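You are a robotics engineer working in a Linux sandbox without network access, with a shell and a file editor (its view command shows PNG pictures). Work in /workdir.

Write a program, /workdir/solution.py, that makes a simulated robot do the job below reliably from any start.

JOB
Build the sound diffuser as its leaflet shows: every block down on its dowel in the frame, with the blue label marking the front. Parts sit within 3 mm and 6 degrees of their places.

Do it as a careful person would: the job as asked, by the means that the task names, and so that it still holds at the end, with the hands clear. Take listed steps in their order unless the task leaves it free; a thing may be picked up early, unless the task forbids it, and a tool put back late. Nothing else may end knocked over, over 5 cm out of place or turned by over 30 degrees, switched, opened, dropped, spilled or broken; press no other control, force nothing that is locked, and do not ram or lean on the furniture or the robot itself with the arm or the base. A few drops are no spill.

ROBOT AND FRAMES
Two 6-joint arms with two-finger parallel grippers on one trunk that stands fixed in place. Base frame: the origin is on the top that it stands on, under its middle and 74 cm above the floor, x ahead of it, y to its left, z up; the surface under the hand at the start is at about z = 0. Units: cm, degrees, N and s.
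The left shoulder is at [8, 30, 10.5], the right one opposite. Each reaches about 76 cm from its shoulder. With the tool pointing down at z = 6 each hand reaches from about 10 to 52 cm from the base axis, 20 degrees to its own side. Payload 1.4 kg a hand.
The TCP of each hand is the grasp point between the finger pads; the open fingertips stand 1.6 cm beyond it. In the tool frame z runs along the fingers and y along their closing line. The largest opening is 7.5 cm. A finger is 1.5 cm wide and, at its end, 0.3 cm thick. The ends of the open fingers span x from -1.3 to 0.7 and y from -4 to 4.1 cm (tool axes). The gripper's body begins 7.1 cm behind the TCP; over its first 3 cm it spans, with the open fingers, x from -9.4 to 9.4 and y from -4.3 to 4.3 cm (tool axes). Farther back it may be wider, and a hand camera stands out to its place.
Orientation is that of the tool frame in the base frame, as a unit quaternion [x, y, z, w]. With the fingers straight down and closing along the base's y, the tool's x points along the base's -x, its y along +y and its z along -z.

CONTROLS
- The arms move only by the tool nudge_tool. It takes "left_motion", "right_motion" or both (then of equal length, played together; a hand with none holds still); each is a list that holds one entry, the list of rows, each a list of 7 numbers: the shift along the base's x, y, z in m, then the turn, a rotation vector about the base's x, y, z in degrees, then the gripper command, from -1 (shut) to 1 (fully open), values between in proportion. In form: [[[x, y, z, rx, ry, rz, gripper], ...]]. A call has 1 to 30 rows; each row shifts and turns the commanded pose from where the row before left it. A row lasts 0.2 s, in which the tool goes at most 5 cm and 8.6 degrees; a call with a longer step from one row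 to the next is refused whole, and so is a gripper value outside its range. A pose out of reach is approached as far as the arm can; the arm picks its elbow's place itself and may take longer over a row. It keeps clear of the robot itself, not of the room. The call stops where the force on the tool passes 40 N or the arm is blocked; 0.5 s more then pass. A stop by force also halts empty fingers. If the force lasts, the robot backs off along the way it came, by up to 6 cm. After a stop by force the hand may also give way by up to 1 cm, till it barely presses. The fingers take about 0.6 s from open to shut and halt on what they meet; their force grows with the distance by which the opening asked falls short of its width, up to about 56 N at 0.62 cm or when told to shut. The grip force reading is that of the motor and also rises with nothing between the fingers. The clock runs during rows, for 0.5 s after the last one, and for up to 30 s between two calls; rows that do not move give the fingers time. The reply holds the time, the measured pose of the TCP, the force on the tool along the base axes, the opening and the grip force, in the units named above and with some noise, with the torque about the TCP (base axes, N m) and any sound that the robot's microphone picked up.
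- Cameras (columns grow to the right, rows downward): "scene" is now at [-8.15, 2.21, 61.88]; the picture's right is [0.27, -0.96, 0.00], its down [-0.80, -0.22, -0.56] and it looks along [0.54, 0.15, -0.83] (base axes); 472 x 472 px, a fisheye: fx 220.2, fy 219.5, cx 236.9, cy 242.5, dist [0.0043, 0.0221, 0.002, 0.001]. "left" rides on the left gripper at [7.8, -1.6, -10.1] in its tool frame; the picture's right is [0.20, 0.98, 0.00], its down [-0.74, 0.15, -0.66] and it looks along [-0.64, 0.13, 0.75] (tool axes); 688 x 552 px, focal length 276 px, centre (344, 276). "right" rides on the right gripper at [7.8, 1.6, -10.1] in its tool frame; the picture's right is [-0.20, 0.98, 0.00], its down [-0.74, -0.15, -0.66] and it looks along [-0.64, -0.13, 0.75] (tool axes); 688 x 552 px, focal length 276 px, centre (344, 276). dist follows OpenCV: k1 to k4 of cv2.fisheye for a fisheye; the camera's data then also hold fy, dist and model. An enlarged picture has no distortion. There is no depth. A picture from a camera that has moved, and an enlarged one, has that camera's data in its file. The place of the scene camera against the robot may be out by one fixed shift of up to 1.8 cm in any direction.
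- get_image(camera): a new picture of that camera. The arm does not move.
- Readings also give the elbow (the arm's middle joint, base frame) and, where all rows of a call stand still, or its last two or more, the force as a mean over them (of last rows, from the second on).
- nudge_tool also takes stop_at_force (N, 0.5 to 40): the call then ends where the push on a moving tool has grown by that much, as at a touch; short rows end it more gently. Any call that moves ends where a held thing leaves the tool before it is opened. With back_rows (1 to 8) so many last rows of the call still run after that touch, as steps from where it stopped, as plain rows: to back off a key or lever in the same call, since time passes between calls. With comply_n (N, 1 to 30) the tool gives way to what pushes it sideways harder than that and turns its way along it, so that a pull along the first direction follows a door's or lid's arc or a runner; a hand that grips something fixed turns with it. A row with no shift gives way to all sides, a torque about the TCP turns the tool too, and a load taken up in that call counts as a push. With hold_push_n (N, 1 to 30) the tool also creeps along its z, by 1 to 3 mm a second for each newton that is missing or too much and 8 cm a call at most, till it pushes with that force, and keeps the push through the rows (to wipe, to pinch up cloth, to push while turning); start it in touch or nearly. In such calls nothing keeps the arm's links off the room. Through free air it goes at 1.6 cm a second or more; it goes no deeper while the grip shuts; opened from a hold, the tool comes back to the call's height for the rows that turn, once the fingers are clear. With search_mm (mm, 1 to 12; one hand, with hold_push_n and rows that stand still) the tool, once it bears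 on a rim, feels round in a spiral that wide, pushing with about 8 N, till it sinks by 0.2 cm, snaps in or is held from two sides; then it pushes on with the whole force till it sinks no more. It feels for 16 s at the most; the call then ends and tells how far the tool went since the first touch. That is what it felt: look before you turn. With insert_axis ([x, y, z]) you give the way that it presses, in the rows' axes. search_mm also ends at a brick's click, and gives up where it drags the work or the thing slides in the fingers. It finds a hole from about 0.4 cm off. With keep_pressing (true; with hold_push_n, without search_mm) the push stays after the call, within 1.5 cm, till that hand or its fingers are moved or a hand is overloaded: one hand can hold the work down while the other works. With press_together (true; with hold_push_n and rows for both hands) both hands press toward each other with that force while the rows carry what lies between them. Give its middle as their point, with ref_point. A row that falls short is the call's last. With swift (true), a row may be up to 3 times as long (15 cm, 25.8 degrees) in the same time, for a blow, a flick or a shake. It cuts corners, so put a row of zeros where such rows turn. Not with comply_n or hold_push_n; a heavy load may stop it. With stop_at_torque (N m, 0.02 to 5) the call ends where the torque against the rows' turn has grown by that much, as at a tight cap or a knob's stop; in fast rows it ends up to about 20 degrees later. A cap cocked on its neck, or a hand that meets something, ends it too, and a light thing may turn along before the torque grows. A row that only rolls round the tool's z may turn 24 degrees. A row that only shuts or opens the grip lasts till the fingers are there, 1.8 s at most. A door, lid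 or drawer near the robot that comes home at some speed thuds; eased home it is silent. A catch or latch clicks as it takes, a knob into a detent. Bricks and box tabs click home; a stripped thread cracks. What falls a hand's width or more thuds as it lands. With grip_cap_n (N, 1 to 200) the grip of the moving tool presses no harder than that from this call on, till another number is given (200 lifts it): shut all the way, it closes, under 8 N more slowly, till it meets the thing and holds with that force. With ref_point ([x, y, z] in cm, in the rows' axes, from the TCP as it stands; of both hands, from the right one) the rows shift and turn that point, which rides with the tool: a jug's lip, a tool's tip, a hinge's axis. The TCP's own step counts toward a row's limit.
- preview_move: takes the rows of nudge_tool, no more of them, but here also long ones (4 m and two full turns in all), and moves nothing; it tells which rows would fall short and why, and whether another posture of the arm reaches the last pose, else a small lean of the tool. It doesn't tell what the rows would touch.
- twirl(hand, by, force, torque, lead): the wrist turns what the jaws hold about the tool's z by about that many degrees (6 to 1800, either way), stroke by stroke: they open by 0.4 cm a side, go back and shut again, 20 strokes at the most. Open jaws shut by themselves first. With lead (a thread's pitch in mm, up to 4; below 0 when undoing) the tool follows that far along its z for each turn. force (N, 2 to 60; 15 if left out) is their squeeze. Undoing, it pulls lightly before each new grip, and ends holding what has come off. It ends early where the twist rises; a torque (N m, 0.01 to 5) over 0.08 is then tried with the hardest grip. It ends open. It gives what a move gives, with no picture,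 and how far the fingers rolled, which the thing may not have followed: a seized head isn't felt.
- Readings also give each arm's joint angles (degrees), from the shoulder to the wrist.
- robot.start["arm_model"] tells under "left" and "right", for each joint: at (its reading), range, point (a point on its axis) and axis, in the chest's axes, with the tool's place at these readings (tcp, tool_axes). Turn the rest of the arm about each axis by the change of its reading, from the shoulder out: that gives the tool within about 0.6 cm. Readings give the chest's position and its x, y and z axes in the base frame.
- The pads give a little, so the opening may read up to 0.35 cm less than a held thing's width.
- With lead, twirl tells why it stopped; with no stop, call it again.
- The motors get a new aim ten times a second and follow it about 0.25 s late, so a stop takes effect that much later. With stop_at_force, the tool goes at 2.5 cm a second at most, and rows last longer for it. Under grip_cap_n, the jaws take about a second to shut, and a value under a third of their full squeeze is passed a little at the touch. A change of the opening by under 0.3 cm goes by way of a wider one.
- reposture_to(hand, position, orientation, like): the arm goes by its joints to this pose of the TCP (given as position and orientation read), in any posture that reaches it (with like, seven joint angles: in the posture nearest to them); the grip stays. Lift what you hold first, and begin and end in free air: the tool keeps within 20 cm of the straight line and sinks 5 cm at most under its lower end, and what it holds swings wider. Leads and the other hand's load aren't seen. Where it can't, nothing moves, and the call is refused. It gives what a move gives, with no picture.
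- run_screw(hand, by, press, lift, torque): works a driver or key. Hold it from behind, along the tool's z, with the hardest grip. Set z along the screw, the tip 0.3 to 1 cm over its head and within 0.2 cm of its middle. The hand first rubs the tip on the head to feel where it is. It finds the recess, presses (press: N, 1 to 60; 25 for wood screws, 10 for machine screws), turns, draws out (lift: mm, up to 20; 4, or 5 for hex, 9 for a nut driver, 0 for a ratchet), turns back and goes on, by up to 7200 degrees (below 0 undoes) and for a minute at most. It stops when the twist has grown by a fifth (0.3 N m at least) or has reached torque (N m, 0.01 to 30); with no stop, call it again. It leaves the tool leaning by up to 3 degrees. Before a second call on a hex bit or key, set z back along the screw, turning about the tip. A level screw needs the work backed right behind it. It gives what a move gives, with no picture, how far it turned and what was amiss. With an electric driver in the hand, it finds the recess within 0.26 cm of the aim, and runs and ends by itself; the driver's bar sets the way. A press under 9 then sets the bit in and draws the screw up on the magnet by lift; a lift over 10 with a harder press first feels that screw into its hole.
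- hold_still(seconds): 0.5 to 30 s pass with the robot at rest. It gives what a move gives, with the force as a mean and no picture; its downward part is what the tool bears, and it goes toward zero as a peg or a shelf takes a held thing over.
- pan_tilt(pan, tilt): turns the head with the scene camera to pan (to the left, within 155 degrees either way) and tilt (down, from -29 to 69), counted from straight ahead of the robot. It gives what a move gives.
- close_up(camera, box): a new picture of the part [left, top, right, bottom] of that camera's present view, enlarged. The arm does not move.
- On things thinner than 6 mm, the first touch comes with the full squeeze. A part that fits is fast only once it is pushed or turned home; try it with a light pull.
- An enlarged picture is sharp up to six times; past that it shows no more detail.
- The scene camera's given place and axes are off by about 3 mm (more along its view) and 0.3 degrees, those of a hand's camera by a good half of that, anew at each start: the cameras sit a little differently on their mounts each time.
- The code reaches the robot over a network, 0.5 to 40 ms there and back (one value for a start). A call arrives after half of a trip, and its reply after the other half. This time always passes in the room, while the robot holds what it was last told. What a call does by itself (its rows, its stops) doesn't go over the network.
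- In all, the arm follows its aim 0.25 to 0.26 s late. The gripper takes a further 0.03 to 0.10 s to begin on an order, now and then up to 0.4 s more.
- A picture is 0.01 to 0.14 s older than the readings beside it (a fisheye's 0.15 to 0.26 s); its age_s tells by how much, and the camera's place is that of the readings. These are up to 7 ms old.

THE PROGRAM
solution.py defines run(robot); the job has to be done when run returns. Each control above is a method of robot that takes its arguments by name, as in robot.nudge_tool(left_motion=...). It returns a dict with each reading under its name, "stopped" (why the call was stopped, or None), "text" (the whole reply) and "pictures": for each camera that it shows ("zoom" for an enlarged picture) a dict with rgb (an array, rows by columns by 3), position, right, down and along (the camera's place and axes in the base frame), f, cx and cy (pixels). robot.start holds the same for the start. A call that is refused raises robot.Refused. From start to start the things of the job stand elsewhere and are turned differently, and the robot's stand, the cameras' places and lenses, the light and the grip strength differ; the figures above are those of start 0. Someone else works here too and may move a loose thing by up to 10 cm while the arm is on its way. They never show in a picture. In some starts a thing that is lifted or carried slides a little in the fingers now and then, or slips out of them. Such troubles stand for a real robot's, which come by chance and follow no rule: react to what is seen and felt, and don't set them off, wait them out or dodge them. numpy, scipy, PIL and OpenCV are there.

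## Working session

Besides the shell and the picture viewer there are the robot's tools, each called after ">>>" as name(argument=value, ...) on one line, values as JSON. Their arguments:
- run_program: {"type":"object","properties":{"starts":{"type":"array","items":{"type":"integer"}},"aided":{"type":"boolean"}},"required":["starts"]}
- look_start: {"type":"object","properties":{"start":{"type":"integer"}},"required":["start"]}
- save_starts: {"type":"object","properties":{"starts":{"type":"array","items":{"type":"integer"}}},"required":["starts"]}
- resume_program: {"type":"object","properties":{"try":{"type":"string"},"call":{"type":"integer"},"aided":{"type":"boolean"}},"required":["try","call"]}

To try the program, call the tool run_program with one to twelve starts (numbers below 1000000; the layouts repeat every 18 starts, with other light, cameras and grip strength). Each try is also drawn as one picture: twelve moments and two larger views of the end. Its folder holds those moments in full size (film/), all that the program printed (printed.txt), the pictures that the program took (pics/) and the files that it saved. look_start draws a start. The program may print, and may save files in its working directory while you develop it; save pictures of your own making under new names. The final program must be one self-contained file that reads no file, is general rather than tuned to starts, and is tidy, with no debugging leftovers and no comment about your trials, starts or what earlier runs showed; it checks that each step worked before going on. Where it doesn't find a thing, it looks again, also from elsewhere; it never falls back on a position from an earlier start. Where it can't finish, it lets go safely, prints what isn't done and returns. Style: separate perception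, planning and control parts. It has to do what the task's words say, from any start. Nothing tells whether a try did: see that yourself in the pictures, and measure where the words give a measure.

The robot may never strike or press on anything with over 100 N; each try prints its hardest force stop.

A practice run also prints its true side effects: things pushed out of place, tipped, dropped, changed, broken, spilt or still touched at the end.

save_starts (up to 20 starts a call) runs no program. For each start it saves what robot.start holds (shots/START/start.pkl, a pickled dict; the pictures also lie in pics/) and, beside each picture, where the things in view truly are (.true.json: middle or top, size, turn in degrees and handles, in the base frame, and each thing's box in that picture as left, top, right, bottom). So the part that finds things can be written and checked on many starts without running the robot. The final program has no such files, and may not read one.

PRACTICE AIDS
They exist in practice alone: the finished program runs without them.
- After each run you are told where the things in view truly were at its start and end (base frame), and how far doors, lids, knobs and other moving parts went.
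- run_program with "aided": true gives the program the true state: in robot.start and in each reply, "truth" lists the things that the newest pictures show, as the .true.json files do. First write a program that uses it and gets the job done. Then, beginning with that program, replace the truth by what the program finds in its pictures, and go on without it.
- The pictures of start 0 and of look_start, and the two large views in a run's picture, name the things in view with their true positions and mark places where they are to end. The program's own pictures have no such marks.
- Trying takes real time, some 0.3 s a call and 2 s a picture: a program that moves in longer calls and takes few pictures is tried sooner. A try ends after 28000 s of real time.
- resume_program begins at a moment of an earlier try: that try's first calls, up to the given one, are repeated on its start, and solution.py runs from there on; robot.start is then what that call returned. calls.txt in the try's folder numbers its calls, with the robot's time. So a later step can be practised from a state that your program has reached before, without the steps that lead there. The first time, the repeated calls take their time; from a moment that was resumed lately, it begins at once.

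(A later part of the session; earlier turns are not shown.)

```bash
cd /workdir && ls -la . src dev runs && wc -l src/*.py dev/*.py && cat build.sh && cat runs/008_start18/dev.txt | head -150
```

```text
.:
total 112
drwxr-xr-x  9 agent agent  4096 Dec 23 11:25 .
drwxr-xr-x 22 root  root   4096 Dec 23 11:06 ..
-rwxr-xr-x  1 agent agent   337 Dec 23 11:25 build.sh
drwxr-xr-x  2 agent agent  4096 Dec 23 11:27 dev
drwxr-xr-x  2 agent agent  4096 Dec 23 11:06 pics
drwxr-xr-x 22 agent agent  4096 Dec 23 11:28 runs
drwxr-xr-x 20 agent agent  4096 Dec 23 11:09 shots
-rw-r--r--  1 agent agent 66797 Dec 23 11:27 solution.py
drwxr-xr-x  2 agent agent  4096 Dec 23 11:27 src
drwxr-xr-x  3 agent agent  4096 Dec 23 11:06 start0
-rw-r--r--  1 agent agent   603 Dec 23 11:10 tile.py
drwxr-xr-x  2 agent agent  4096 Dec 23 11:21 v

dev:
total 140
drwxr-xr-x 2 agent agent  4096 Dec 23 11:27 .
drwxr-xr-x 9 agent agent  4096 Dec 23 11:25 ..
-rw-r--r-- 1 agent agent   917 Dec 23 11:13 cal1.py
-rw-r--r-- 1 agent agent  9518 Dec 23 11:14 cal2.pkl
-rw-r--r-- 1 agent agent  4058 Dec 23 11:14 cal2.py
-rw-r--r-- 1 agent agent  5036 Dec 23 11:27 exp1.py
-rw-r--r-- 1 agent agent  2239 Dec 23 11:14 fit0.py
-rw-r--r-- 1 agent agent  1763 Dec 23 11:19 grip.py
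-rw-r--r-- 1 agent agent  1727 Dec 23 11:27 harness.py
-rw-r--r-- 1 agent agent  1706 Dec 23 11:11 kin0.py
-rw-r--r-- 1 agent agent  1285 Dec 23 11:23 lens.py
-rw-r--r-- 1 agent agent 60034 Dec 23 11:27 lib.py
-rw-r--r-- 1 agent agent  1001 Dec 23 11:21 mos.py
-rw-r--r-- 1 agent agent  1257 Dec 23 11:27 show.py
-rw-r--r-- 1 agent agent  1229 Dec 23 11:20 survey_main.py
-rw-r--r-- 1 agent agent  1884 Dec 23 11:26 t_plan.py
-rw-r--r-- 1 agent agent  1882 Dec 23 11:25 t_see.py
-rw-r--r-- 1 agent agent   765 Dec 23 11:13 util.py

runs:
total 88
drwxr-xr-x 22 agent agent 4096 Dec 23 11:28 .
drwxr-xr-x  9 agent agent 4096 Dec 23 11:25 ..
drwxr-xr-x  4 agent agent 4096 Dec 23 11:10 002_start2
drwxr-xr-x  4 agent agent 4096 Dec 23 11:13 003_start2
drwxr-xr-x  4 agent agent 4096 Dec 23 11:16 004_start2
drwxr-xr-x  4 agent agent 4096 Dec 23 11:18 005_start2
drwxr-xr-x  4 agent agent 4096 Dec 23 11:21 006_start0
drwxr-xr-x  4 agent agent 4096 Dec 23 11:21 006_start13
drwxr-xr-x  4 agent agent 4096 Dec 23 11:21 006_start6
drwxr-xr-x  4 agent agent 4096 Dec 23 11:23 007_start19
drwxr-xr-x  4 agent agent 4096 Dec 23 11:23 007_start21
drwxr-xr-x  4 agent agent 4096 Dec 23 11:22 007_start22
drwxr-xr-x  4 agent agent 4096 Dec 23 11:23 007_start23
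drwxr-xr-x  4 agent agent 4096 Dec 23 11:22 007_start24
drwxr-xr-x  4 agent agent 4096 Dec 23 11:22 007_start25
drwxr-xr-x  4 agent agent 4096 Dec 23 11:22 007_start26
drwxr-xr-x  4 agent agent 4096 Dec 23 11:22 007_start28
drwxr-xr-x  4 agent agent 4096 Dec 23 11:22 007_start29
drwxr-xr-x  4 agent agent 4096 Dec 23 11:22 007_start30
drwxr-xr-x  4 agent agent 4096 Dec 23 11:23 007_start33
drwxr-xr-x  4 agent agent 4096 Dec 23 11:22 007_start35
drwxr-xr-x  4 agent agent 4096 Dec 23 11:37 008_start18

src:
total 76
drwxr-xr-x 2 agent agent  4096 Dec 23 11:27 .
drwxr-xr-x 9 agent agent  4096 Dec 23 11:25 ..
-rw-r--r-- 1 agent agent  3366 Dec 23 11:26 a_base.py
-rw-r--r-- 1 agent agent  4011 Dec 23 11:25 b_kit.py
-rw-r--r-- 1 agent agent 10004 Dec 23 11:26 c_kin.py
-rw-r--r-- 1 agent agent 22729 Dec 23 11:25 d_see.py
-rw-r--r-- 1 agent agent 12579 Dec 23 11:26 e_plan.py
-rw-r--r-- 1 agent agent  7345 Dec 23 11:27 f_ctl.py
   104 src/a_base.py
   112 src/b_kit.py
   203 src/c_kin.py
   419 src/d_see.py
   245 src/e_plan.py
   141 src/f_ctl.py
    18 dev/cal1.py
    68 dev/cal2.py
    77 dev/exp1.py
    38 dev/fit0.py
    33 dev/grip.py
    32 dev/harness.py
    29 dev/kin0.py
    20 dev/lens.py
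  1224 dev/lib.py
    14 dev/mos.py
    17 dev/show.py
    23 dev/survey_main.py
    27 dev/t_plan.py
    26 dev/t_see.py
    18 dev/util.py
  2888 total
#!/bin/bash
# build.sh [extra dev file]: src/*.py (+ dev/harness.py + extra) -> solution.py ; lib copy in dev/lib.py ; "final" strips DEV lines
cd /workdir; cat src/[a-z]_*.py > dev/lib.py
if [ "$1" == final ]; then grep -v '# DEV$' dev/lib.py > solution.py; elif [ "$1" != lib ]; then cat dev/lib.py dev/harness.py $1 > solution.py; fi
10 blocks 20 [39.08 19.69  0.  ] -93.58117642585748
12 cal left 0.93 [ 0.95 -0.52 -0.17  0.88 -2.06  1.3 ]
14 cal left 0.89 [-0.13  0.4  -0.09 -0.08 -0.08 -0.42]
16 cal left 0.85 [-0.23 -0.59  0.03  0.55 -0.03  0.17]
18 cal left 0.93 [ 0.14 -0.09 -0.12 -0.27 -0.17 -0.11]
18 errors [ 0.06  0.34 -0.5  -1.6   1.79  0.58  0.11 -0.09  0.06 -0.13 -0.33 -0.03 -0.28  0.02  0.05]
22 cal right 0.87 [-0.05  0.48 -0.04  1.2   0.72 -1.85]
24 cal right 0.88 [-0.15  0.04  0.04 -0.5  -0.23  0.04]
26 cal right 0.82 [ 0.22  0.06 -0.15  0.41 -0.26 -0.05]
26 errors [ 0.11  0.1   0.06 -0.76  0.48  2.28 -0.02  0.    0.02  0.17 -0.06 -0.03 -0.07  0.03  0.05]
28 MOVE left 0 [22.39 53.85] (3, 1) tilt 10 head -94
31 aim 0.88 [-0.19  0.2   0.12  1.08  0.7   0.77]
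34 at 0.85 [ 0.12 -0.07  0.03  0.12  0.5  -0.16] [ 0.02 -0.05  0.06  0.31  0.57  0.09]
35 closed 3.66
39   e [ 0.27 -0.38 -2.96 -0.79 -0.14 -0.88] sup 0.85 0.88 511 dh [ 0.02  0.04 -0.09  0.07 -0.02  0.05] dg [ 0.23  0.01  0.01 -0.38  0.1  -0.23] F [0.2  0.38 0.74] cmd [ 0.08 -0.35 -0.12]
41   e [-0.08  0.02 -1.56 -0.65  0.03 -0.07] sup 0.92 0.85 318 dh [ 0.   -0.    0.02  0.02  0.31  0.03] dg [ 0.   -0.07 -0.04 -0.01 -0.1  -0.07] F [-0.03  0.47  1.09] cmd [ 0.01 -0.25 -0.12]
43   e [ 0.07  0.12 -1.27 -0.31 -0.32  0.24] sup 0.85 0.83 313 dh [-0.01  0.01  0.01 -0.01  0.03 -0.37] dg [ 0.08  0.1   0.06 -0.09 -0.12  0.2 ] F [ 2.09 -1.22  0.11] cmd [ 0.02 -0.22  0.09]
45   e [-0.01  0.19 -1.37 -0.08 -0.23  0.41] sup 0.93 0.84 315 dh [-0.   -0.    0.    0.08 -0.03  0.08] dg [ 0.03  0.1   0.04  0.02 -0.03  0.14] F [ 0.09 -0.54 -1.45] cmd [-0.06 -0.17  0.15]
47   e [-0.07  0.07 -1.58  0.37  0.14  0.08] sup 0.92 0.85 321 dh [ 0.    0.   -0.   -0.12 -0.07  0.04] dg [-0.02  0.01 -0.02 -0.    0.06  0.04] F [ 3.07 -2.03  0.28] cmd [-0.11 -0.17  0.09]
49   e [-0.03  0.05 -1.58  0.39  0.09  0.1 ] sup 0.95 0.86 322 dh [-0.   -0.   -0.    0.03 -0.03  0.01] dg [-0.01 -0.    0.    0.   -0.    0.  ] F [ 2.9  -1.53 -0.25] cmd [-0.11 -0.15  0.07]
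51   e [-0.03  0.06 -1.58  0.41  0.05  0.08] sup 0.93 0.84 321 dh [-0.    0.    0.01  0.05 -0.03 -0.02] dg [-0.03 -0.08 -0.01  0.07  0.   -0.16] F [-0.14  0.02 -1.06] cmd [-0.09 -0.05  0.06]
53   e [-0.04  0.06 -1.58  0.25  0.06  0.1 ] sup 0.95 0.85 322 dh [-0.    0.    0.    0.01  0.17  0.01] dg [-0.   -0.01  0.    0.    0.    0.  ] F [ 0.04  0.13 -1.13] cmd [-0.11 -0.02  0.03]
55   e [-0.    0.05 -1.59  0.48 -0.01  0.19] sup 0.93 0.86 323 dh [ 0.   -0.    0.   -0.03 -0.27  0.08] dg [ 0.   -0.02 -0.02  0.07 -0.05 -0.09] F [-0.96  0.67 -1.69] cmd [-0.1   0.03  0.02]
55  down
57   e [ 0.17 -0.04 -1.22 -0.08 -0.19  0.18] sup 0.95 0.83 312 dh [ 0.    0.   -0.01 -0.11  0.43  0.01] dg [ 0.01  0.02 -0.03  0.03  0.    0.02] F [-0.11  0.35  1.1 ] cmd [ 0.05 -0.04 -0.17]
59   e [ 0.03  0.15 -0.25  0.68 -0.09  0.47] sup 0.9 0.84 309 dh [ 0.01 -0.01 -0.03  0.13 -0.5   0.14] dg [-0.    0.06  0.02  0.02  0.08  0.14] F [-0.35  0.29  1.17] cmd [-0.02  0.07 -0.2 ]
61   e [0.02 0.15 0.13 0.46 0.27 0.46] sup 0.86 0.81 302 dh [-0.   -0.    0.   -0.1   0.29  0.08] dg [ 0.01  0.03 -0.01  0.04 -0.03  0.05] F [ 1.53 -0.92  3.65] cmd [-0.02  0.1  -0.25]
63   e [ 0.02  0.15  0.17 -0.22 -0.03  0.46] sup 0.83 0.78 297 dh [-0.01  0.01  0.05  0.37  0.63 -0.12] dg [-0.02 -0.07  0.02 -0.19  0.08 -0.03] F [0.16 0.2  0.29] cmd [ 0.    0.16 -0.29]
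65 MOVE left 0 [31.87 35.98] (1, 3) tilt 10 head -4
67 aim 0.85 [ 0.1   0.21 -0.08  0.02  0.13 -0.54]
70 at 0.63 [ 0.    0.05  0.08  0.08 -0.    0.25] [ 0.12 -0.05  0.13 -0.05 -0.15  0.13]
72 closed 3.66
75   e [-0.22  0.03 -3.08 -0.35  0.13  0.07] sup 0.95 0.88 543 dh [-0.16  0.06 -0.04 -0.87 -0.36 -0.37] dg [-0.16 -0.04 -0.04  0.1  -0.12 -0.11] F [-0.15  0.64  1.25] cmd [ 0.09  0.13 -0.2 ]
77   e [ 0.07  0.03 -1.59 -0.23 -0.39 -0.78] sup 0.93 0.89 262 dh [ 0.01 -0.   -0.01  0.21  0.36 -0.34] dg [ 0.08  0.11 -0.01 -0.19  0.05  0.02] F [ 0.1  -0.34  1.36] cmd [ 0.06  0.06 -0.21]
79   e [ 0.05  0.04 -1.46 -0.26 -0.34 -0.77] sup 0.93 0.89 257 dh [ 0.   -0.   -0.   -0.05  0.01  0.04] dg [ 0.03  0.02  0.01 -0.01 -0.08 -0.04] F [ 1.33 -0.2   0.73] cmd [ 0.06  0.08 -0.13]
81   e [ 0.05 -0.01 -1.35 -0.36 -0.22 -0.75] sup 0.96 0.88 255 dh [-0.    0.    0.   -0.08 -0.09 -0.12] dg [ 0.    0.03  0.03 -0.12 -0.03  0.05] F [ 3.12 -0.81  0.58] cmd [0.08 0.05 0.01]
81  down
83   e [-0.06 -0.07 -0.9  -0.5  -0.09 -0.14] sup 0.91 0.88 241 dh [ 0.    0.   -0.01 -0.07  0.24  0.05] dg [-0.03 -0.02 -0.   -0.03  0.01 -0.01] F [ 1.83 -0.76  0.63] cmd [ 0.03  0.01 -0.12]
85   e [-0.19 -0.06 -0.15 -0.26  0.34 -0.01] sup 0.89 0.88 222 dh [ 0.   -0.01 -0.01  0.2  -0.08  0.11] dg [-0.   -0.02 -0.06 -0.01  0.05 -0.06] F [ 0.12 -0.18  1.53] cmd [-0.12  0.01 -0.29]
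87   e [-0.15 -0.05  0.16  0.15  0.22  0.09] sup 0.95 0.86 211 dh [ 0.03 -0.01 -0.03  0.37  0.3  -0.01] dg [-0.02  0.03 -0.02  0.06  0.03  0.08] F [ 3.72 -0.63  7.72] cmd [-0.18 -0.05 -0.29]
89   e [-0.15 -0.02  0.52 -0.09  0.35  0.73] sup 0.42 0.86 183 dh [-0.15  0.    0.19 -0.28 -0.43  0.52] dg [ 0.   -0.01  0.05 -0.07  0.02  0.07] F [ 0.91 -0.64  2.29] cmd [-0.01 -0.03 -0.13]
91 MOVE left 0 [ 26.68 -13.41] (2, 2) tilt 20 head -4
94 aim 0.86 [-0.04 -0.42 -0.01 -0.36 -0.05 -0.02]
97 at 0.43 [-0.01 -0.03  0.18 -0.28  0.85  0.28] [ 0.09 -0.04  0.28 -0.36  0.55  0.67]
101 closed 3.66
104   e [-0.22 -0.27 -4.59 -0.   -1.23 -0.71] sup 0.89 0.86 748 dh [-0.24  0.08 -0.17  0.47  0.83 -0.18] dg [-0.04 -0.11  0.03 -0.1  -0.01 -0.06] F [ 0.71 -0.55  0.89] cmd [-0.05 -0.08 -0.08]
106   e [ 0.02 -0.09 -2.87  0.19  0.42  0.3 ] sup 0.85 0.83 405 dh [-0.01  0.01  0.01  0.19 -0.85  0.35] dg [-0.03 -0.09  0.05 -0.06 -0.04 -0.27] F [ 3.22 -0.89  0.36] cmd [ 0.03 -0.08  0.05]
108   e [ 0.08  0.04 -2.88  0.33  0.08  0.58] sup 0.82 0.82 415 dh [ 0.    0.   -0.01  0.16  0.33 -0.02] dg [ 0.04 -0.01 -0.02 -0.01 -0.01  0.11] F [ 0.72  0.14 -1.01] cmd [ 0.07 -0.02  0.2 ]
110   e [-0.15  0.23 -3.12  0.33  0.59  0.71] sup 0.79 0.83 420 dh [-0.01 -0.    0.   -0.11 -0.04  0.12] dg [-0.02  0.05 -0.    0.11  0.02  0.05] F [-1.12  0.88 -1.29] cmd [-0.06  0.13  0.09]
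112   e [-0.15  0.25 -3.19  0.51  0.2   0.41] sup 0.81 0.82 425 dh [-0.    0.    0.01  0.14  0.11 -0.06] dg [ 0.03  0.1  -0.05  0.03  0.03  0.14] F [-3.09  1.24 -1.39] cmd [-0.18  0.19  0.01]
114   e [-0.02  0.2  -3.02  0.42  0.82  0.42] sup 0.84 0.84 417 dh [-0.    0.    0.02 -0.05 -0.88  0.02] dg [-0.02  0.02  0.02  0.02 -0.03  0.06] F [ 1.64 -0.69  0.3 ] cmd [-0.11  0.27  0.04]
116   e [-0.02  0.14 -3.08  0.08 -0.03  0.38] sup 0.75 0.82 418 dh [-0.   -0.01 -0.01  0.07  0.41  0.19] dg [0.03 0.07 0.   0.01 0.02 0.1 ] F [-2.65  0.88 -1.27] cmd [-0.16  0.28  0.  ]
118   e [ 0.    0.06 -3.11  0.16 -0.82  0.35] sup 0.78 0.82 411 dh [ 0.01 -0.01 -0.03  0.17  0.75  0.08] dg [-0.01  0.02 -0.01 -0.01 -0.   -0.  ] F [-0.62 -0.47 -0.2 ] cmd [-0.19  0.26 -0.02]
120   e [ 0.35 -0.19 -2.86 -0.3  -1.45 -0.36] sup 0.79 0.81 407 dh [ 0.03  0.02 -0.04 -0.12  0.27 -0.27] dg [ 0.02 -0.06  0.05 -0.   -0.06 -0.02] F [ 3.42 -1.25  0.16] cmd [0.05 0.14 0.16]
120  down
122   e [ 0.15 -0.19 -2.53 -0.26 -0.61 -0.29] sup 0.82 0.82 396 dh [-0.02 -0.01  0.03  0.08 -0.37  0.17] dg [-0.02 -0.08 -0.05  0.03  0.03 -0.16] F [ 0.84 -0.08  1.02] cmd [ 0.09  0.12 -0.07]
124   e [ 0.16 -0.14 -1.61 -0.29 -0.64 -0.88] sup 0.88 0.77 369 dh [ 0.05 -0.05 -0.08 -0.12  0.53 -0.43] dg [-0.05 -0.05 -0.02 -0.03  0.06 -0.14] F [0.59 0.07 1.3 ] cmd [ 0.14  0.09 -0.07]
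126   e [-0.11 -0.02 -0.69 -0.18 -0.33 -0.86] sup 0.91 0.69 366 dh [-0.    0.01  0.02 -0.02  0.07 -0.06] dg [ 0.07  0.11 -0.07  0.05 -0.19  0.18] F [ 0.41 -0.52  2.44] cmd [-0.1   0.04 -0.09]
128   e [-0.13 -0.    0.01 -0.29  0.03 -0.43] sup 0.76 0.71 335 dh [-0.02  0.    0.01 -0.09 -0.24  0.32] dg [ 0.01 -0.04 -0.01  0.04  0.02  0.09] F [ 0.33 -0.15  4.59] cmd [-0.15  0.09 -0.27]
130   e [-0.06  0.04  0.02  0.37 -1.25 -0.57] sup 0.79 0.7 329 dh [ 0.05 -0.01  0.01  0.61  1.31 -0.43] dg [ 0.02 -0.02  0.05 -0.03 -0.03  0.02] F [-0.62  0.29 -0.22] cmd [-0.17  0.12 -0.33]
132 MOVE right 0 [ 46.59 -16.14] (4, 2) tilt 30 head 86
134 aim 0.9 [-0.23  0.36 -0.45  0.78  0.17  0.75]
138 at 0.87 [ 0.06  0.01  0.11 -0.55 -0.16 -0.09] [ 0.1   0.1   0.17 -0.14 -0.22 -0.26]
142 closed 3.66
145   e [ 0.09  0.43 -4.81  1.52 -0.72 -0.22] sup 0.79 0.92 557 dh [ 0.09 -0.13 -0.29 -0.21  1.65  0.45] dg [ 0.01  0.03 -0.1  -0.04  0.03 -0.08] F [-0.42 -0.51  1.12] cmd [ 0.19  0.14 -0.21]
147   e [-0.08  0.26 -2.22 -0.93 -2.65  0.71] sup 0.21 0.89 364 dh [ 0.08 -0.07 -0.08 -1.65 -1.64  1.67] dg [-0.02  0.07  0.23  0.07 -0.19  0.14] F [4.72 4.6  0.78] cmd [0.11 0.22 0.43]
149   e [-0.03  0.03 -2.86  1.33  0.34  0.34] sup 0.25 0.89 371 dh [-0.01  0.02  0.01  1.11  2.01 -1.06] dg [-0.03  0.04 -0.03 -0.03 -0.01  0.07] F [ 4.1   4.03 -0.22] cmd [0.12 0.12 0.39]
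151   e [ 0.04  0.16 -2.98  1.32  1.01  0.11] sup 0.26 0.88 373 dh [-0.   -0.02 -0.01  0.19  0.32 -0.41] dg [ 0.12 -0.08  0.01  0.06  0.05 -0.16] F [4.26 4.67 0.21] cmd [0.12 0.32 0.41]
153   e [ 0.02 -0.24 -3.56 -0.37  1.84 -0.23] sup 0.46 0.9 328 dh [ 0.03  0.11 -0.04  0.49 -0.44 -0.38] dg [ 0.11 -0.14 -0.11 -0.15  0.28 -0.12] F [-3.13 -2.93 -1.36] cmd [-0.04  0.15 -0.01]
155   e [-0.22 -0.21 -3.36 -0.73  1.28 -0.18] sup 0.43 0.89 304 dh [-0.01  0.02 -0.    0.04 -0.18 -0.16] dg [-0.05  0.   -0.02 -0.04  0.05 -0.  ] F [-3.48 -3.04 -0.86] cmd [-0.2   0.04 -0.14]
157   e [-0.02 -0.17 -2.91  0.03 -0.01 -0.22] sup 0.3 0.89 322 dh [-0.05  0.    0.08  0.04  0.31  0.03] dg [ 0.05 -0.02  0.04  0.05 -0.22 -0.03] F [-1.77 -0.89 -0.35] cmd [-0.21  0.04  0.  ]
159   e [ 0.12 -0.04 -2.75 -0.82 -0.48 -0.04] sup 0.23 0.9 336 dh [ 0.04  0.07 -0.01 -0.19 -1.01  0.28] dg [-0.01  0.02  0.02  0.01 -0.04  0.02] F [1.78 3.06 0.4 ] cmd [-0.17  0.01  0.23]
161   e [ 0.01 -0.15 -3.39 -1.79 -0.12 -0.01] sup 0.42 0.89 331 dh [-0.02 -0.01  0.04 -0.05 -0.75  0.1 ] dg [-0.11  0.08 -0.11 -0.12  0.23  0.11] F [-3.63 -3.37 -1.52] cmd [-0.09 -0.13 -0.13]
161  down
163   e [ 0.27 -0.07 -2.69 -1.11 -1.01 -0.06] sup 0.25 0.91 363 dh [-0.14 -0.02  0.16 -0.05 -0.06 -0.08] dg [-0.01 -0.    0.02 -0.02 -0.25  0.06] F [-3.72 -3.92 -1.2 ] cmd [ 0.17  0.07 -0.13]
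165   e [ 0.19 -0.01 -1.78 -1.64 -1.21 -0.08] sup 0.06 0.89 269 dh [-0.   -0.   -0.03 -0.08 -1.11 -0.05] dg [-0.06  0.02 -0.01  0.05 -0.07  0.01] F [-1.53 -2.16  0.48] cmd [ 0.27  0.07 -0.18]
167   e [ 0.12  0.05 -1.13 -1.01 -1.11 -0.24] sup 0.0 0.92 118 dh [ 0.01 -0.03  0.04 -0.11  0.62 -0.06] dg [-0.03  0.03 -0.1  -0.05 -0.02 -0.08] F [1.32 1.22 9.78] cmd [ 0.37  0.11 -0.47]
169   e [-0.09 -0.32  0.07 -1.53 -0.75 -0.31] sup 0.0 0.0 0 dh [-0.02 -0.01  0.02  0.03 -0.33 -0.1 ] dg [0. 0. 0. 0. 0. 0.] F [2.67 2.98 5.98] cmd [ 0.23 -0.17 -0.27]
171   e [-0.04 -0.3   0.02 -1.5  -0.81 -0.33] sup 0.04 0.0 0 dh [-0.02  0.01 -0.02  0.09  0.14 -0.04] dg [0. 0. 0. 0. 0. 0.] F [0.28 0.39 0.27] cmd [ 0.26 -0.14 -0.29]
174 MOVE left 0 [25.43 -3.66] (0, 0) tilt 0 head 86
177 aim 0.91 [-0.12 -0.54  0.04 -0.7   0.31  0.06]
180 at 0.86 [0.02 0.03 0.02 0.18 0.27 0.06] [ 0.02 -0.    0.02  0.15  0.22  0.34]
181 closed 3.66
184   e [ 0.28 -0.4  -2.97  0.16 -0.   -0.43] sup 0.92 0.86 479 dh [ 0.    0.05 -0.13  0.04  0.09 -0.01] dg [ 0.2  -0.42  0.09  0.18  0.15 -0.11] F [-0.52 -0.03  0.65] cmd [ 0.    0.02 -0.17]
186   e [-0.   -0.02 -1.56  0.11 -0.47  0.66] sup 0.95 0.82 192 dh [-0.02 -0.01  0.03 -0.19  0.05  0.35] dg [-0.01 -0.04 -0.03 -0.02 -0.36 -0.16] F [-0.08  0.64  1.11] cmd [ 0.02  0.03 -0.15]
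186  down
188   e [-0.02  0.03 -0.99  0.03 -0.68  0.68] sup 0.87 0.8 182 dh [ 0.01  0.   -0.01 -0.05  0.04 -0.09] dg [-0.02  0.07  0.02 -0.13 -0.07  0.1 ] F [0.3  0.63 2.59] cmd [ 0.02  0.   -0.17]
190   e [-0.03 -0.19  0.08 -0.73 -0.39  0.69] sup 0.93 0.79 168 dh [-0.03 -0.    0.04 -0.04 -0.35  0.11] dg [ 0.02  0.01  0.02 -0.06 -0.06  0.03] F [-0.43  0.03  1.55] cmd [-0.   -0.14 -0.14]
192   e [ 0.08 -0.19  0.21 -0.59 -0.71  0.03] sup 0.85 0.76 157 dh [ 0.01  0.1   0.08 -0.25  0.11 -0.62] dg [-0.01 -0.    0.    0.03  0.01  0.  ] F [-0.18  0.22  1.27] cmd [ 0.01 -0.14 -0.1 ]
195 MOVE left 1 [40.36 38.03] (2, 0) tilt 15 head -4
197 aim 0.95 [-0.07  0.22 -0.18  0.67  0.07 -0.97]
200 at 0.89 [ 0.02  0.    0.09 -0.21  0.17 -0.19] [-0.02  0.11  0.08  0.38  0.13 -0.42]
201 closed 3.66
204   e [ 0.04 -0.12 -4.18  0.02 -2.59  0.16] sup 0.85 0.87 786 dh [-0.14  0.06 -0.04  0.05  1.92 -0.06] dg [-0.05 -0.22  0.13 -0.27  0.   -0.21] F [ 2.78 -0.48  0.76] cmd [0.07 0.1  0.05]
206   e [ 0.09 -0.02 -3.08  0.29  0.33  0.57] sup 0.82 0.74 666 dh [ 0.03 -0.01 -0.03  0.18 -0.59  0.2 ] dg [-0.02  0.02  0.01  0.11  0.09  0.09] F [ 2.85 -0.34  0.75] cmd [0.14 0.04 0.06]
208   e [ 0.07 -0.01 -3.08  0.14  0.42  0.07] sup 0.85 0.75 654 dh [ 0.   -0.   -0.01 -0.03  0.04  0.05] dg [ 0.   -0.01 -0.    0.01 -0.   -0.01] F [ 1.71 -0.19 -0.18] cmd [0.21 0.04 0.05]
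210   e [-0.01  0.02 -3.06  0.13  0.36 -0.17] sup 0.83 0.75 650 dh [-0.    0.01  0.01 -0.06  0.05 -0.22] dg [ 0.01  0.06 -0.02  0.01  0.09  0.13] F [-2.4   0.97 -1.99] cmd [0.18 0.02 0.06]
210  down
212   e [-0.08  0.09 -2.66 -0.25  0.39 -0.08] sup 0.84 0.76 647 dh [ 0.01 -0.   -0.01 -0.1  -0.09  0.16] dg [-0.01  0.03 -0.03  0.01  0.03  0.03] F [-0.62  0.34  0.54] cmd [ 0.12  0.08 -0.1 ]
214   e [ 0.01  0.05 -1.65 -0.37  0.25 -0.24] sup 0.84 0.77 620 dh [-0.    0.01  0.01 -0.13  0.14 -0.11] dg [ 0.04  0.1  -0.   -0.02  0.01  0.11] F [ 0.08 -0.42  1.11] cmd [ 0.15  0.01 -0.1 ]
216   e [-0.19 -0.01 -0.7  -0.63  0.78 -0.34] sup 0.78 0.76 572 dh [-0.01  0.01  0.01 -0.2  -0.2   0.03] dg [-0.03 -0.03  0.01  0.01  0.04 -0.  ] F [-0.23 -0.44  1.48] cmd [ 0.04  0.05 -0.17]
218   e [-0.16 -0.04  0.13 -0.41  0.07 -0.46] sup 0.78 0.75 544 dh [ 0.02 -0.01 -0.01  0.35  0.21  0.04] dg [-0.01 -0.01 -0.03 -0.1  -0.06 -0.09] F [ 1.46 -0.97  6.93] cmd [-0.07 -0.   -0.21]
220   e [ 0.03 -0.12  0.3   0.33 -1.1  -0.65] sup 0.17 0.69 542 dh [ 0.04 -0.01 -0.02  0.84  0.89 -0.24] dg [ 0.03 -0.04  0.04 -0.12 -0.12 -0.04] F [ 1.1  -0.88  1.87] cmd [ 0.   -0.09 -0.05]
222 MOVE left 1 [32.42  1.23] (4, 0) tilt 20 head -4
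225 aim 0.9 [ 0.01 -0.39 -0.1   0.16  0.1   0.59]
228 at 0.84 [-0.05 -0.02  0.08 -0.53  0.21  0.1 ] [-0.07 -0.02  0.04 -0.3   0.07  0.02]
229 closed 3.66
232   e [ 0.1  -0.44 -4.16 -0.52 -1.72 -0.87] sup 0.9 0.86 831 dh [ 0.04  0.02 -0.07  0.26  1.55 -0.29] dg [-0.01 -0.23  0.08 -0.45  0.12  0.04] F [ 2.05 -1.88  0.68] cmd [-0.04 -0.16  0.03]
234   e [ 0.08  0.01 -3.13  0.89 -0.33  0.48] sup 0.93 0.78 483 dh [ 0.01 -0.01 -0.01  0.52 -0.12  0.35] dg [-0.03 -0.11 -0.04  0.24 -0.08 -0.21] F [ 1.88 -1.24  0.76] cmd [ 0.06 -0.12  0.06]
236   e [ 0.1   0.11 -3.13  0.3  -0.16  0.7 ] sup 0.93 0.77 480 dh [-0.01  0.02  0.02 -0.49  0.02  0.09] dg [ 0.01  0.01 -0.01  0.06 -0.05  0.09] F [ 0.55 -0.31  0.63] cmd [ 0.13 -0.03  0.01]
238   e [ 0.07  0.06 -3.05 -0.02 -0.11  0.6 ] sup 0.93 0.76 480 dh [ 0.    0.   -0.   -0.01  0.01 -0.12] dg [ 0.01  0.01 -0.   -0.04  0.01  0.07] F [-0.63  0.73  0.04] cmd [ 0.15 -0.    0.04]
240   e [ 0.01  0.12 -3.11  0.14  0.03  0.26] sup 0.93 0.78 482 dh [-0.01  0.    0.01 -0.06 -0.03 -0.04] dg [ 0.05  0.12 -0.    0.08  0.01  0.2 ] F [-2.48  1.85 -1.58] cmd [ 0.07  0.   -0.02]
242   e [-0.    0.13 -3.1   0.07  0.01  0.21] sup 0.89 0.78 483 dh [ 0.    0.   -0.   -0.02  0.   -0.01] dg [-0.01 -0.01  0.01 -0.04 -0.02 -0.03] F [-1.78  1.25 -0.43] cmd [ 0.07  0.09 -0.06]
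244   e [ 0.03  0.06 -3.04  0.06 -0.06  0.23] sup 0.9 0.77 484 dh [ 0.   -0.   -0.01  0.08  0.01  0.06] dg [-0.04  0.05 -0.   -0.01  0.03  0.06] F [-0.1  -0.04  0.44] cmd [ 0.12  0.06 -0.03]
246   e [-0.01 -0.06 -3.01 -0.21  0.09 -0.44] sup 0.79 0.78 486 dh [ 0.01 -0.01 -0.02 -0.08  0.   -0.16] dg [ 0.04 -0.02  0.02 -0.03 -0.01  0.01] F [ 0.29  0.08 -0.07] cmd [ 0.06  0.02 -0.  ]
248   e [-0.05 -0.04 -3.04 -0.08  0.27 -0.5 ] sup 0.81 0.77 487 dh [-0.   -0.    0.    0.05 -0.11 -0.1 ] dg [-0.01 -0.03  0.    0.01  0.01 -0.1 ] F [-2.28  1.51 -1.77] cmd [ 0.05  0.03 -0.01]
248  down
250   e [-0.03 -0.07 -2.59 -0.19  0.16 -0.59] sup 0.9 0.79 499 dh [-0.    0.01  0.   -0.12  0.07 -0.04] dg [-0.01  0.02 -0.05  0.03  0.03  0.03] F [-0.26  0.19  1.09] cmd [ 0.06 -0.03 -0.1 ]
252   e [-0.02 -0.1  -1.56  0.13  0.14 -0.5 ] sup 0.92 0.77 505 dh [ 0.01 -0.   -0.01  0.33  0.07  0.04] dg [-0.02 -0.02  0.02 -0.05 -0.   -0.01] F [ 0.37 -0.29  0.93] cmd [ 0.07 -0.09 -0.1 ]
254   e [-0.12 -0.03 -0.6  -0.05  0.19 -0.45] sup 0.89 0.74 465 dh [-0.   -0.    0.01 -0.06 -0.11  0.13] dg [-0.03 -0.07 -0.01 -0.02 -0.01 -0.22] F [0.14 0.12 1.2 ] cmd [ 0.02 -0.02 -0.14]
256   e [-0.15 -0.    0.04  0.28  0.4  -0.38] sup 0.84 0.72 406 dh [-0.   -0.   -0.01  0.22 -0.   -0.01] dg [-0.04 -0.04 -0.02  0.02  0.02 -0.1 ] F [ 0.38 -0.21  6.97] cmd [-0.    0.   -0.27]
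258   e [-0.22 -0.01  0.1  -0.05  1.29 -0.29] sup 0.78 0.72 415 dh [-0.08 -0.05 -0.02 -0.2  -0.97  0.07] dg [ 0.03  0.06  0.03 -0.06  0.06  0.04] F [ 0.01 -0.24  2.63] cmd [-0.02 -0.1  -0.19]
260 MOVE left 1 [47.17 43.  ] (0, 2) tilt 10 head -4
262 aim 0.93 [-0.1   0.19 -0.26  0.32 -0.18  1.22]
265 at 0.91 [0.03 0.05 0.14 0.05 0.12 0.18] [ 0.03  0.09  0.29  0.37 -0.11  0.46]
269 closed 3.66
272   e [ 0.24 -0.42 -4.16 -0.78 -1.12 -1.33] sup 0.96 0.79 769 dh [ 0.17  0.05 -0.11 -0.52 -0.09 -0.52] dg [-0.11 -0.13  0.1   0.01 -0.38 -0.19] F [ 4.07 -0.11  0.57] cmd [ 0.08 -0.16  0.1 ]
274   e [ 0.    0.07 -3.11  0.37 -0.24 -0.09] sup 0.95 0.64 353 dh [ 0.   -0.   -0.01  0.03  0.22 -0.24] dg [ 0.1   0.05 -0.12  0.29  0.04  0.32] F [3.87 0.21 0.49] cmd [ 0.01 -0.17  0.15]
276   e [ 0.    0.11 -3.09  0.3   0.11 -0.02] sup 0.96 0.64 360 dh [ 0.    0.   -0.   -0.09  0.09 -0.03] dg [-0.    0.01 -0.02  0.03  0.02  0.01] F [3.79 0.42 0.64] cmd [ 0.03 -0.1   0.15]
278   e [-0.01  0.17 -3.12  0.11  0.29  0.01] sup 0.96 0.64 362 dh [-0.   -0.    0.    0.07 -0.07  0.04] dg [ 0.01  0.04 -0.02 -0.18  0.13 -0.09] F [-0.93  0.87 -1.7 ] cmd [ 0.01 -0.02  0.14]
280   e [-0.01  0.17 -3.16 -0.02  0.34 -0.07] sup 0.94 0.63 362 dh [ 0.    0.   -0.   -0.01 -0.02 -0.04] dg [ 0.    0.04  0.   -0.13  0.01 -0.  ] F [-0.98  0.2  -1.39] cmd [0.02 0.06 0.07]
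282   e [-0.15  0.15 -3.2  -0.04  0.47  0.22] sup 0.94 0.64 356 dh [-0.   -0.    0.    0.    0.03  0.01] dg [ 0.02  0.12 -0.03 -0.    0.08  0.21] F [-3.52 -0.35 -1.25] cmd [-0.1   0.04 -0.02]
284   e [-0.18  0.04 -3.14  0.14  0.13  0.36] sup 0.99 0.67 346 dh [ 0.    0.    0.    0.03  0.   -0.08] dg [ 0.02  0.01 -0.02  0.2  -0.19  0.07] F [-3.82 -0.2  -1.66] cmd [-0.23  0.03 -0.08]
286   e [-0.13 -0.01 -3.09 -0.12  0.12  0.26] sup 0.97 0.65 342 dh [ 0.    0.   -0.   -0.08  0.03  0.01] dg [-0.03  0.    0.03 -0.15  0.11 -0.01] F [ 0.93 -0.47  0.18] cmd [-0.29  0.   -0.09]
288   e [-0.01 -0.06 -2.94  0.15 -0.14  0.34] sup 0.96 0.64 341 dh [-0.   -0.    0.    0.07 -0.01  0.02] dg [ 0.02  0.    0.01  0.19 -0.06  0.12] F [ 1.56 -0.47  0.42] cmd [-0.27 -0.05 -0.01]
288  down
290   e [ 0.27 -0.08 -2.38  0.58 -0.73  0.64] sup 0.99 0.61 339 dh [-0.   -0.    0.    0.01 -0.06  0.06] dg [-0.   -0.05 -0.02  0.45 -0.13  0.18] F [ 1.08 -0.21  0.72] cmd [-0.01 -0.05 -0.11]
292   e [ 0.07 -0.06 -1.43  0.85 -0.54  0.34] sup 0.94 0.57 323 dh [ 0.01  0.    0.    0.04  0.12 -0.02] dg [-0.05 -0.08 -0.    0.27 -0.   -0.22] F [-0.1  -0.17  0.95] cmd [-0.05  0.   -0.19]
294   e [-0.14 -0.05 -0.46  0.75 -0.35 -0.14] sup 0.96 0.58 304 dh [ 0.    0.    0.   -0.02  0.03 -0.07] dg [-0.05 -0.04 -0.02 -0.12 -0.15 -0.38] F [-0.02  0.42  1.24] cmd [-0.2   0.01 -0.19]
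296   e [-0.26 -0.05  0.23 -0.59  1.22 -0.96] sup 0.97 0.66 307 dh [-0.04  0.02  0.03 -0.38 -0.35 -0.4 ] dg [-0.1  -0.02  0.14 -0.89  0.64 -0.3 ] F [4.04 0.64 5.85] cmd [-0.24  0.02 -0.17]
298   e [-0.22 -0.04  0.24 -0.61 -0.12 -0.68] sup 0.99 0.65 309 dh [-0.01 -0.01  0.02  0.21  1.36  0.28] dg [ 0.02 -0.    0.04 -0.17 -0.02 -0.04] F [0.04 0.26 0.24] cmd [-0.27  0.01 -0.2 ]
300 MOVE left 1 [39.05 -3.77] (3, 3) tilt 20 head -4
303 aim 0.9 [ 0.13 -0.3  -0.11 -0.45  0.12  0.68]
308 at 0.74 [ 0.02  0.03  0.19 -0.13 -0.04 -0.1 ] [-0.04  0.06  0.3  -0.16  0.03  0.02]
312 closed 3.63
315   e [ 0.32  0.05 -3.78  0.13 -2.56  0.99] sup 0.93 0.74 766 dh [0.07 0.05 0.26 0.13 1.47 0.08] dg [ 0.08  0.04 -0.01 -0.11 -0.11  0.35] F [ 3.92 -1.94  0.45] cmd [0.1  0.01 0.22]
317   e [-0.1  -0.23 -3.06  0.03 -0.27 -0.55] sup 0.87 0.67 436 dh [ 0.02 -0.01 -0.04  0.17 -0.1  -0.13] dg [-0.02 -0.17 -0.02 -0.2  -0.12 -0.54] F [ 3.95 -1.24  0.1 ] cmd [ 0.01 -0.03  0.28]
319   e [-0.03 -0.09 -3.08  0.11 -0.21 -0.55] sup 0.87 0.65 433 dh [ 0.   -0.   -0.   -0.02 -0.02  0.02] dg [-0.01 -0.04 -0.02  0.06 -0.02  0.02] F [ 3.57 -1.38  0.03] cmd [ 0.01 -0.02  0.27]
321   e [-0.01  0.02 -3.09  0.16  0.44 -0.12] sup 0.81 0.64 405 dh [ 0.   -0.01 -0.02  0.13 -0.18  0.1 ] dg [ 0.03  0.07 -0.01  0.09 -0.01  0.17] F [ 3.17 -1.14  0.44] cmd [-0.01 -0.06  0.27]
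321  down
```

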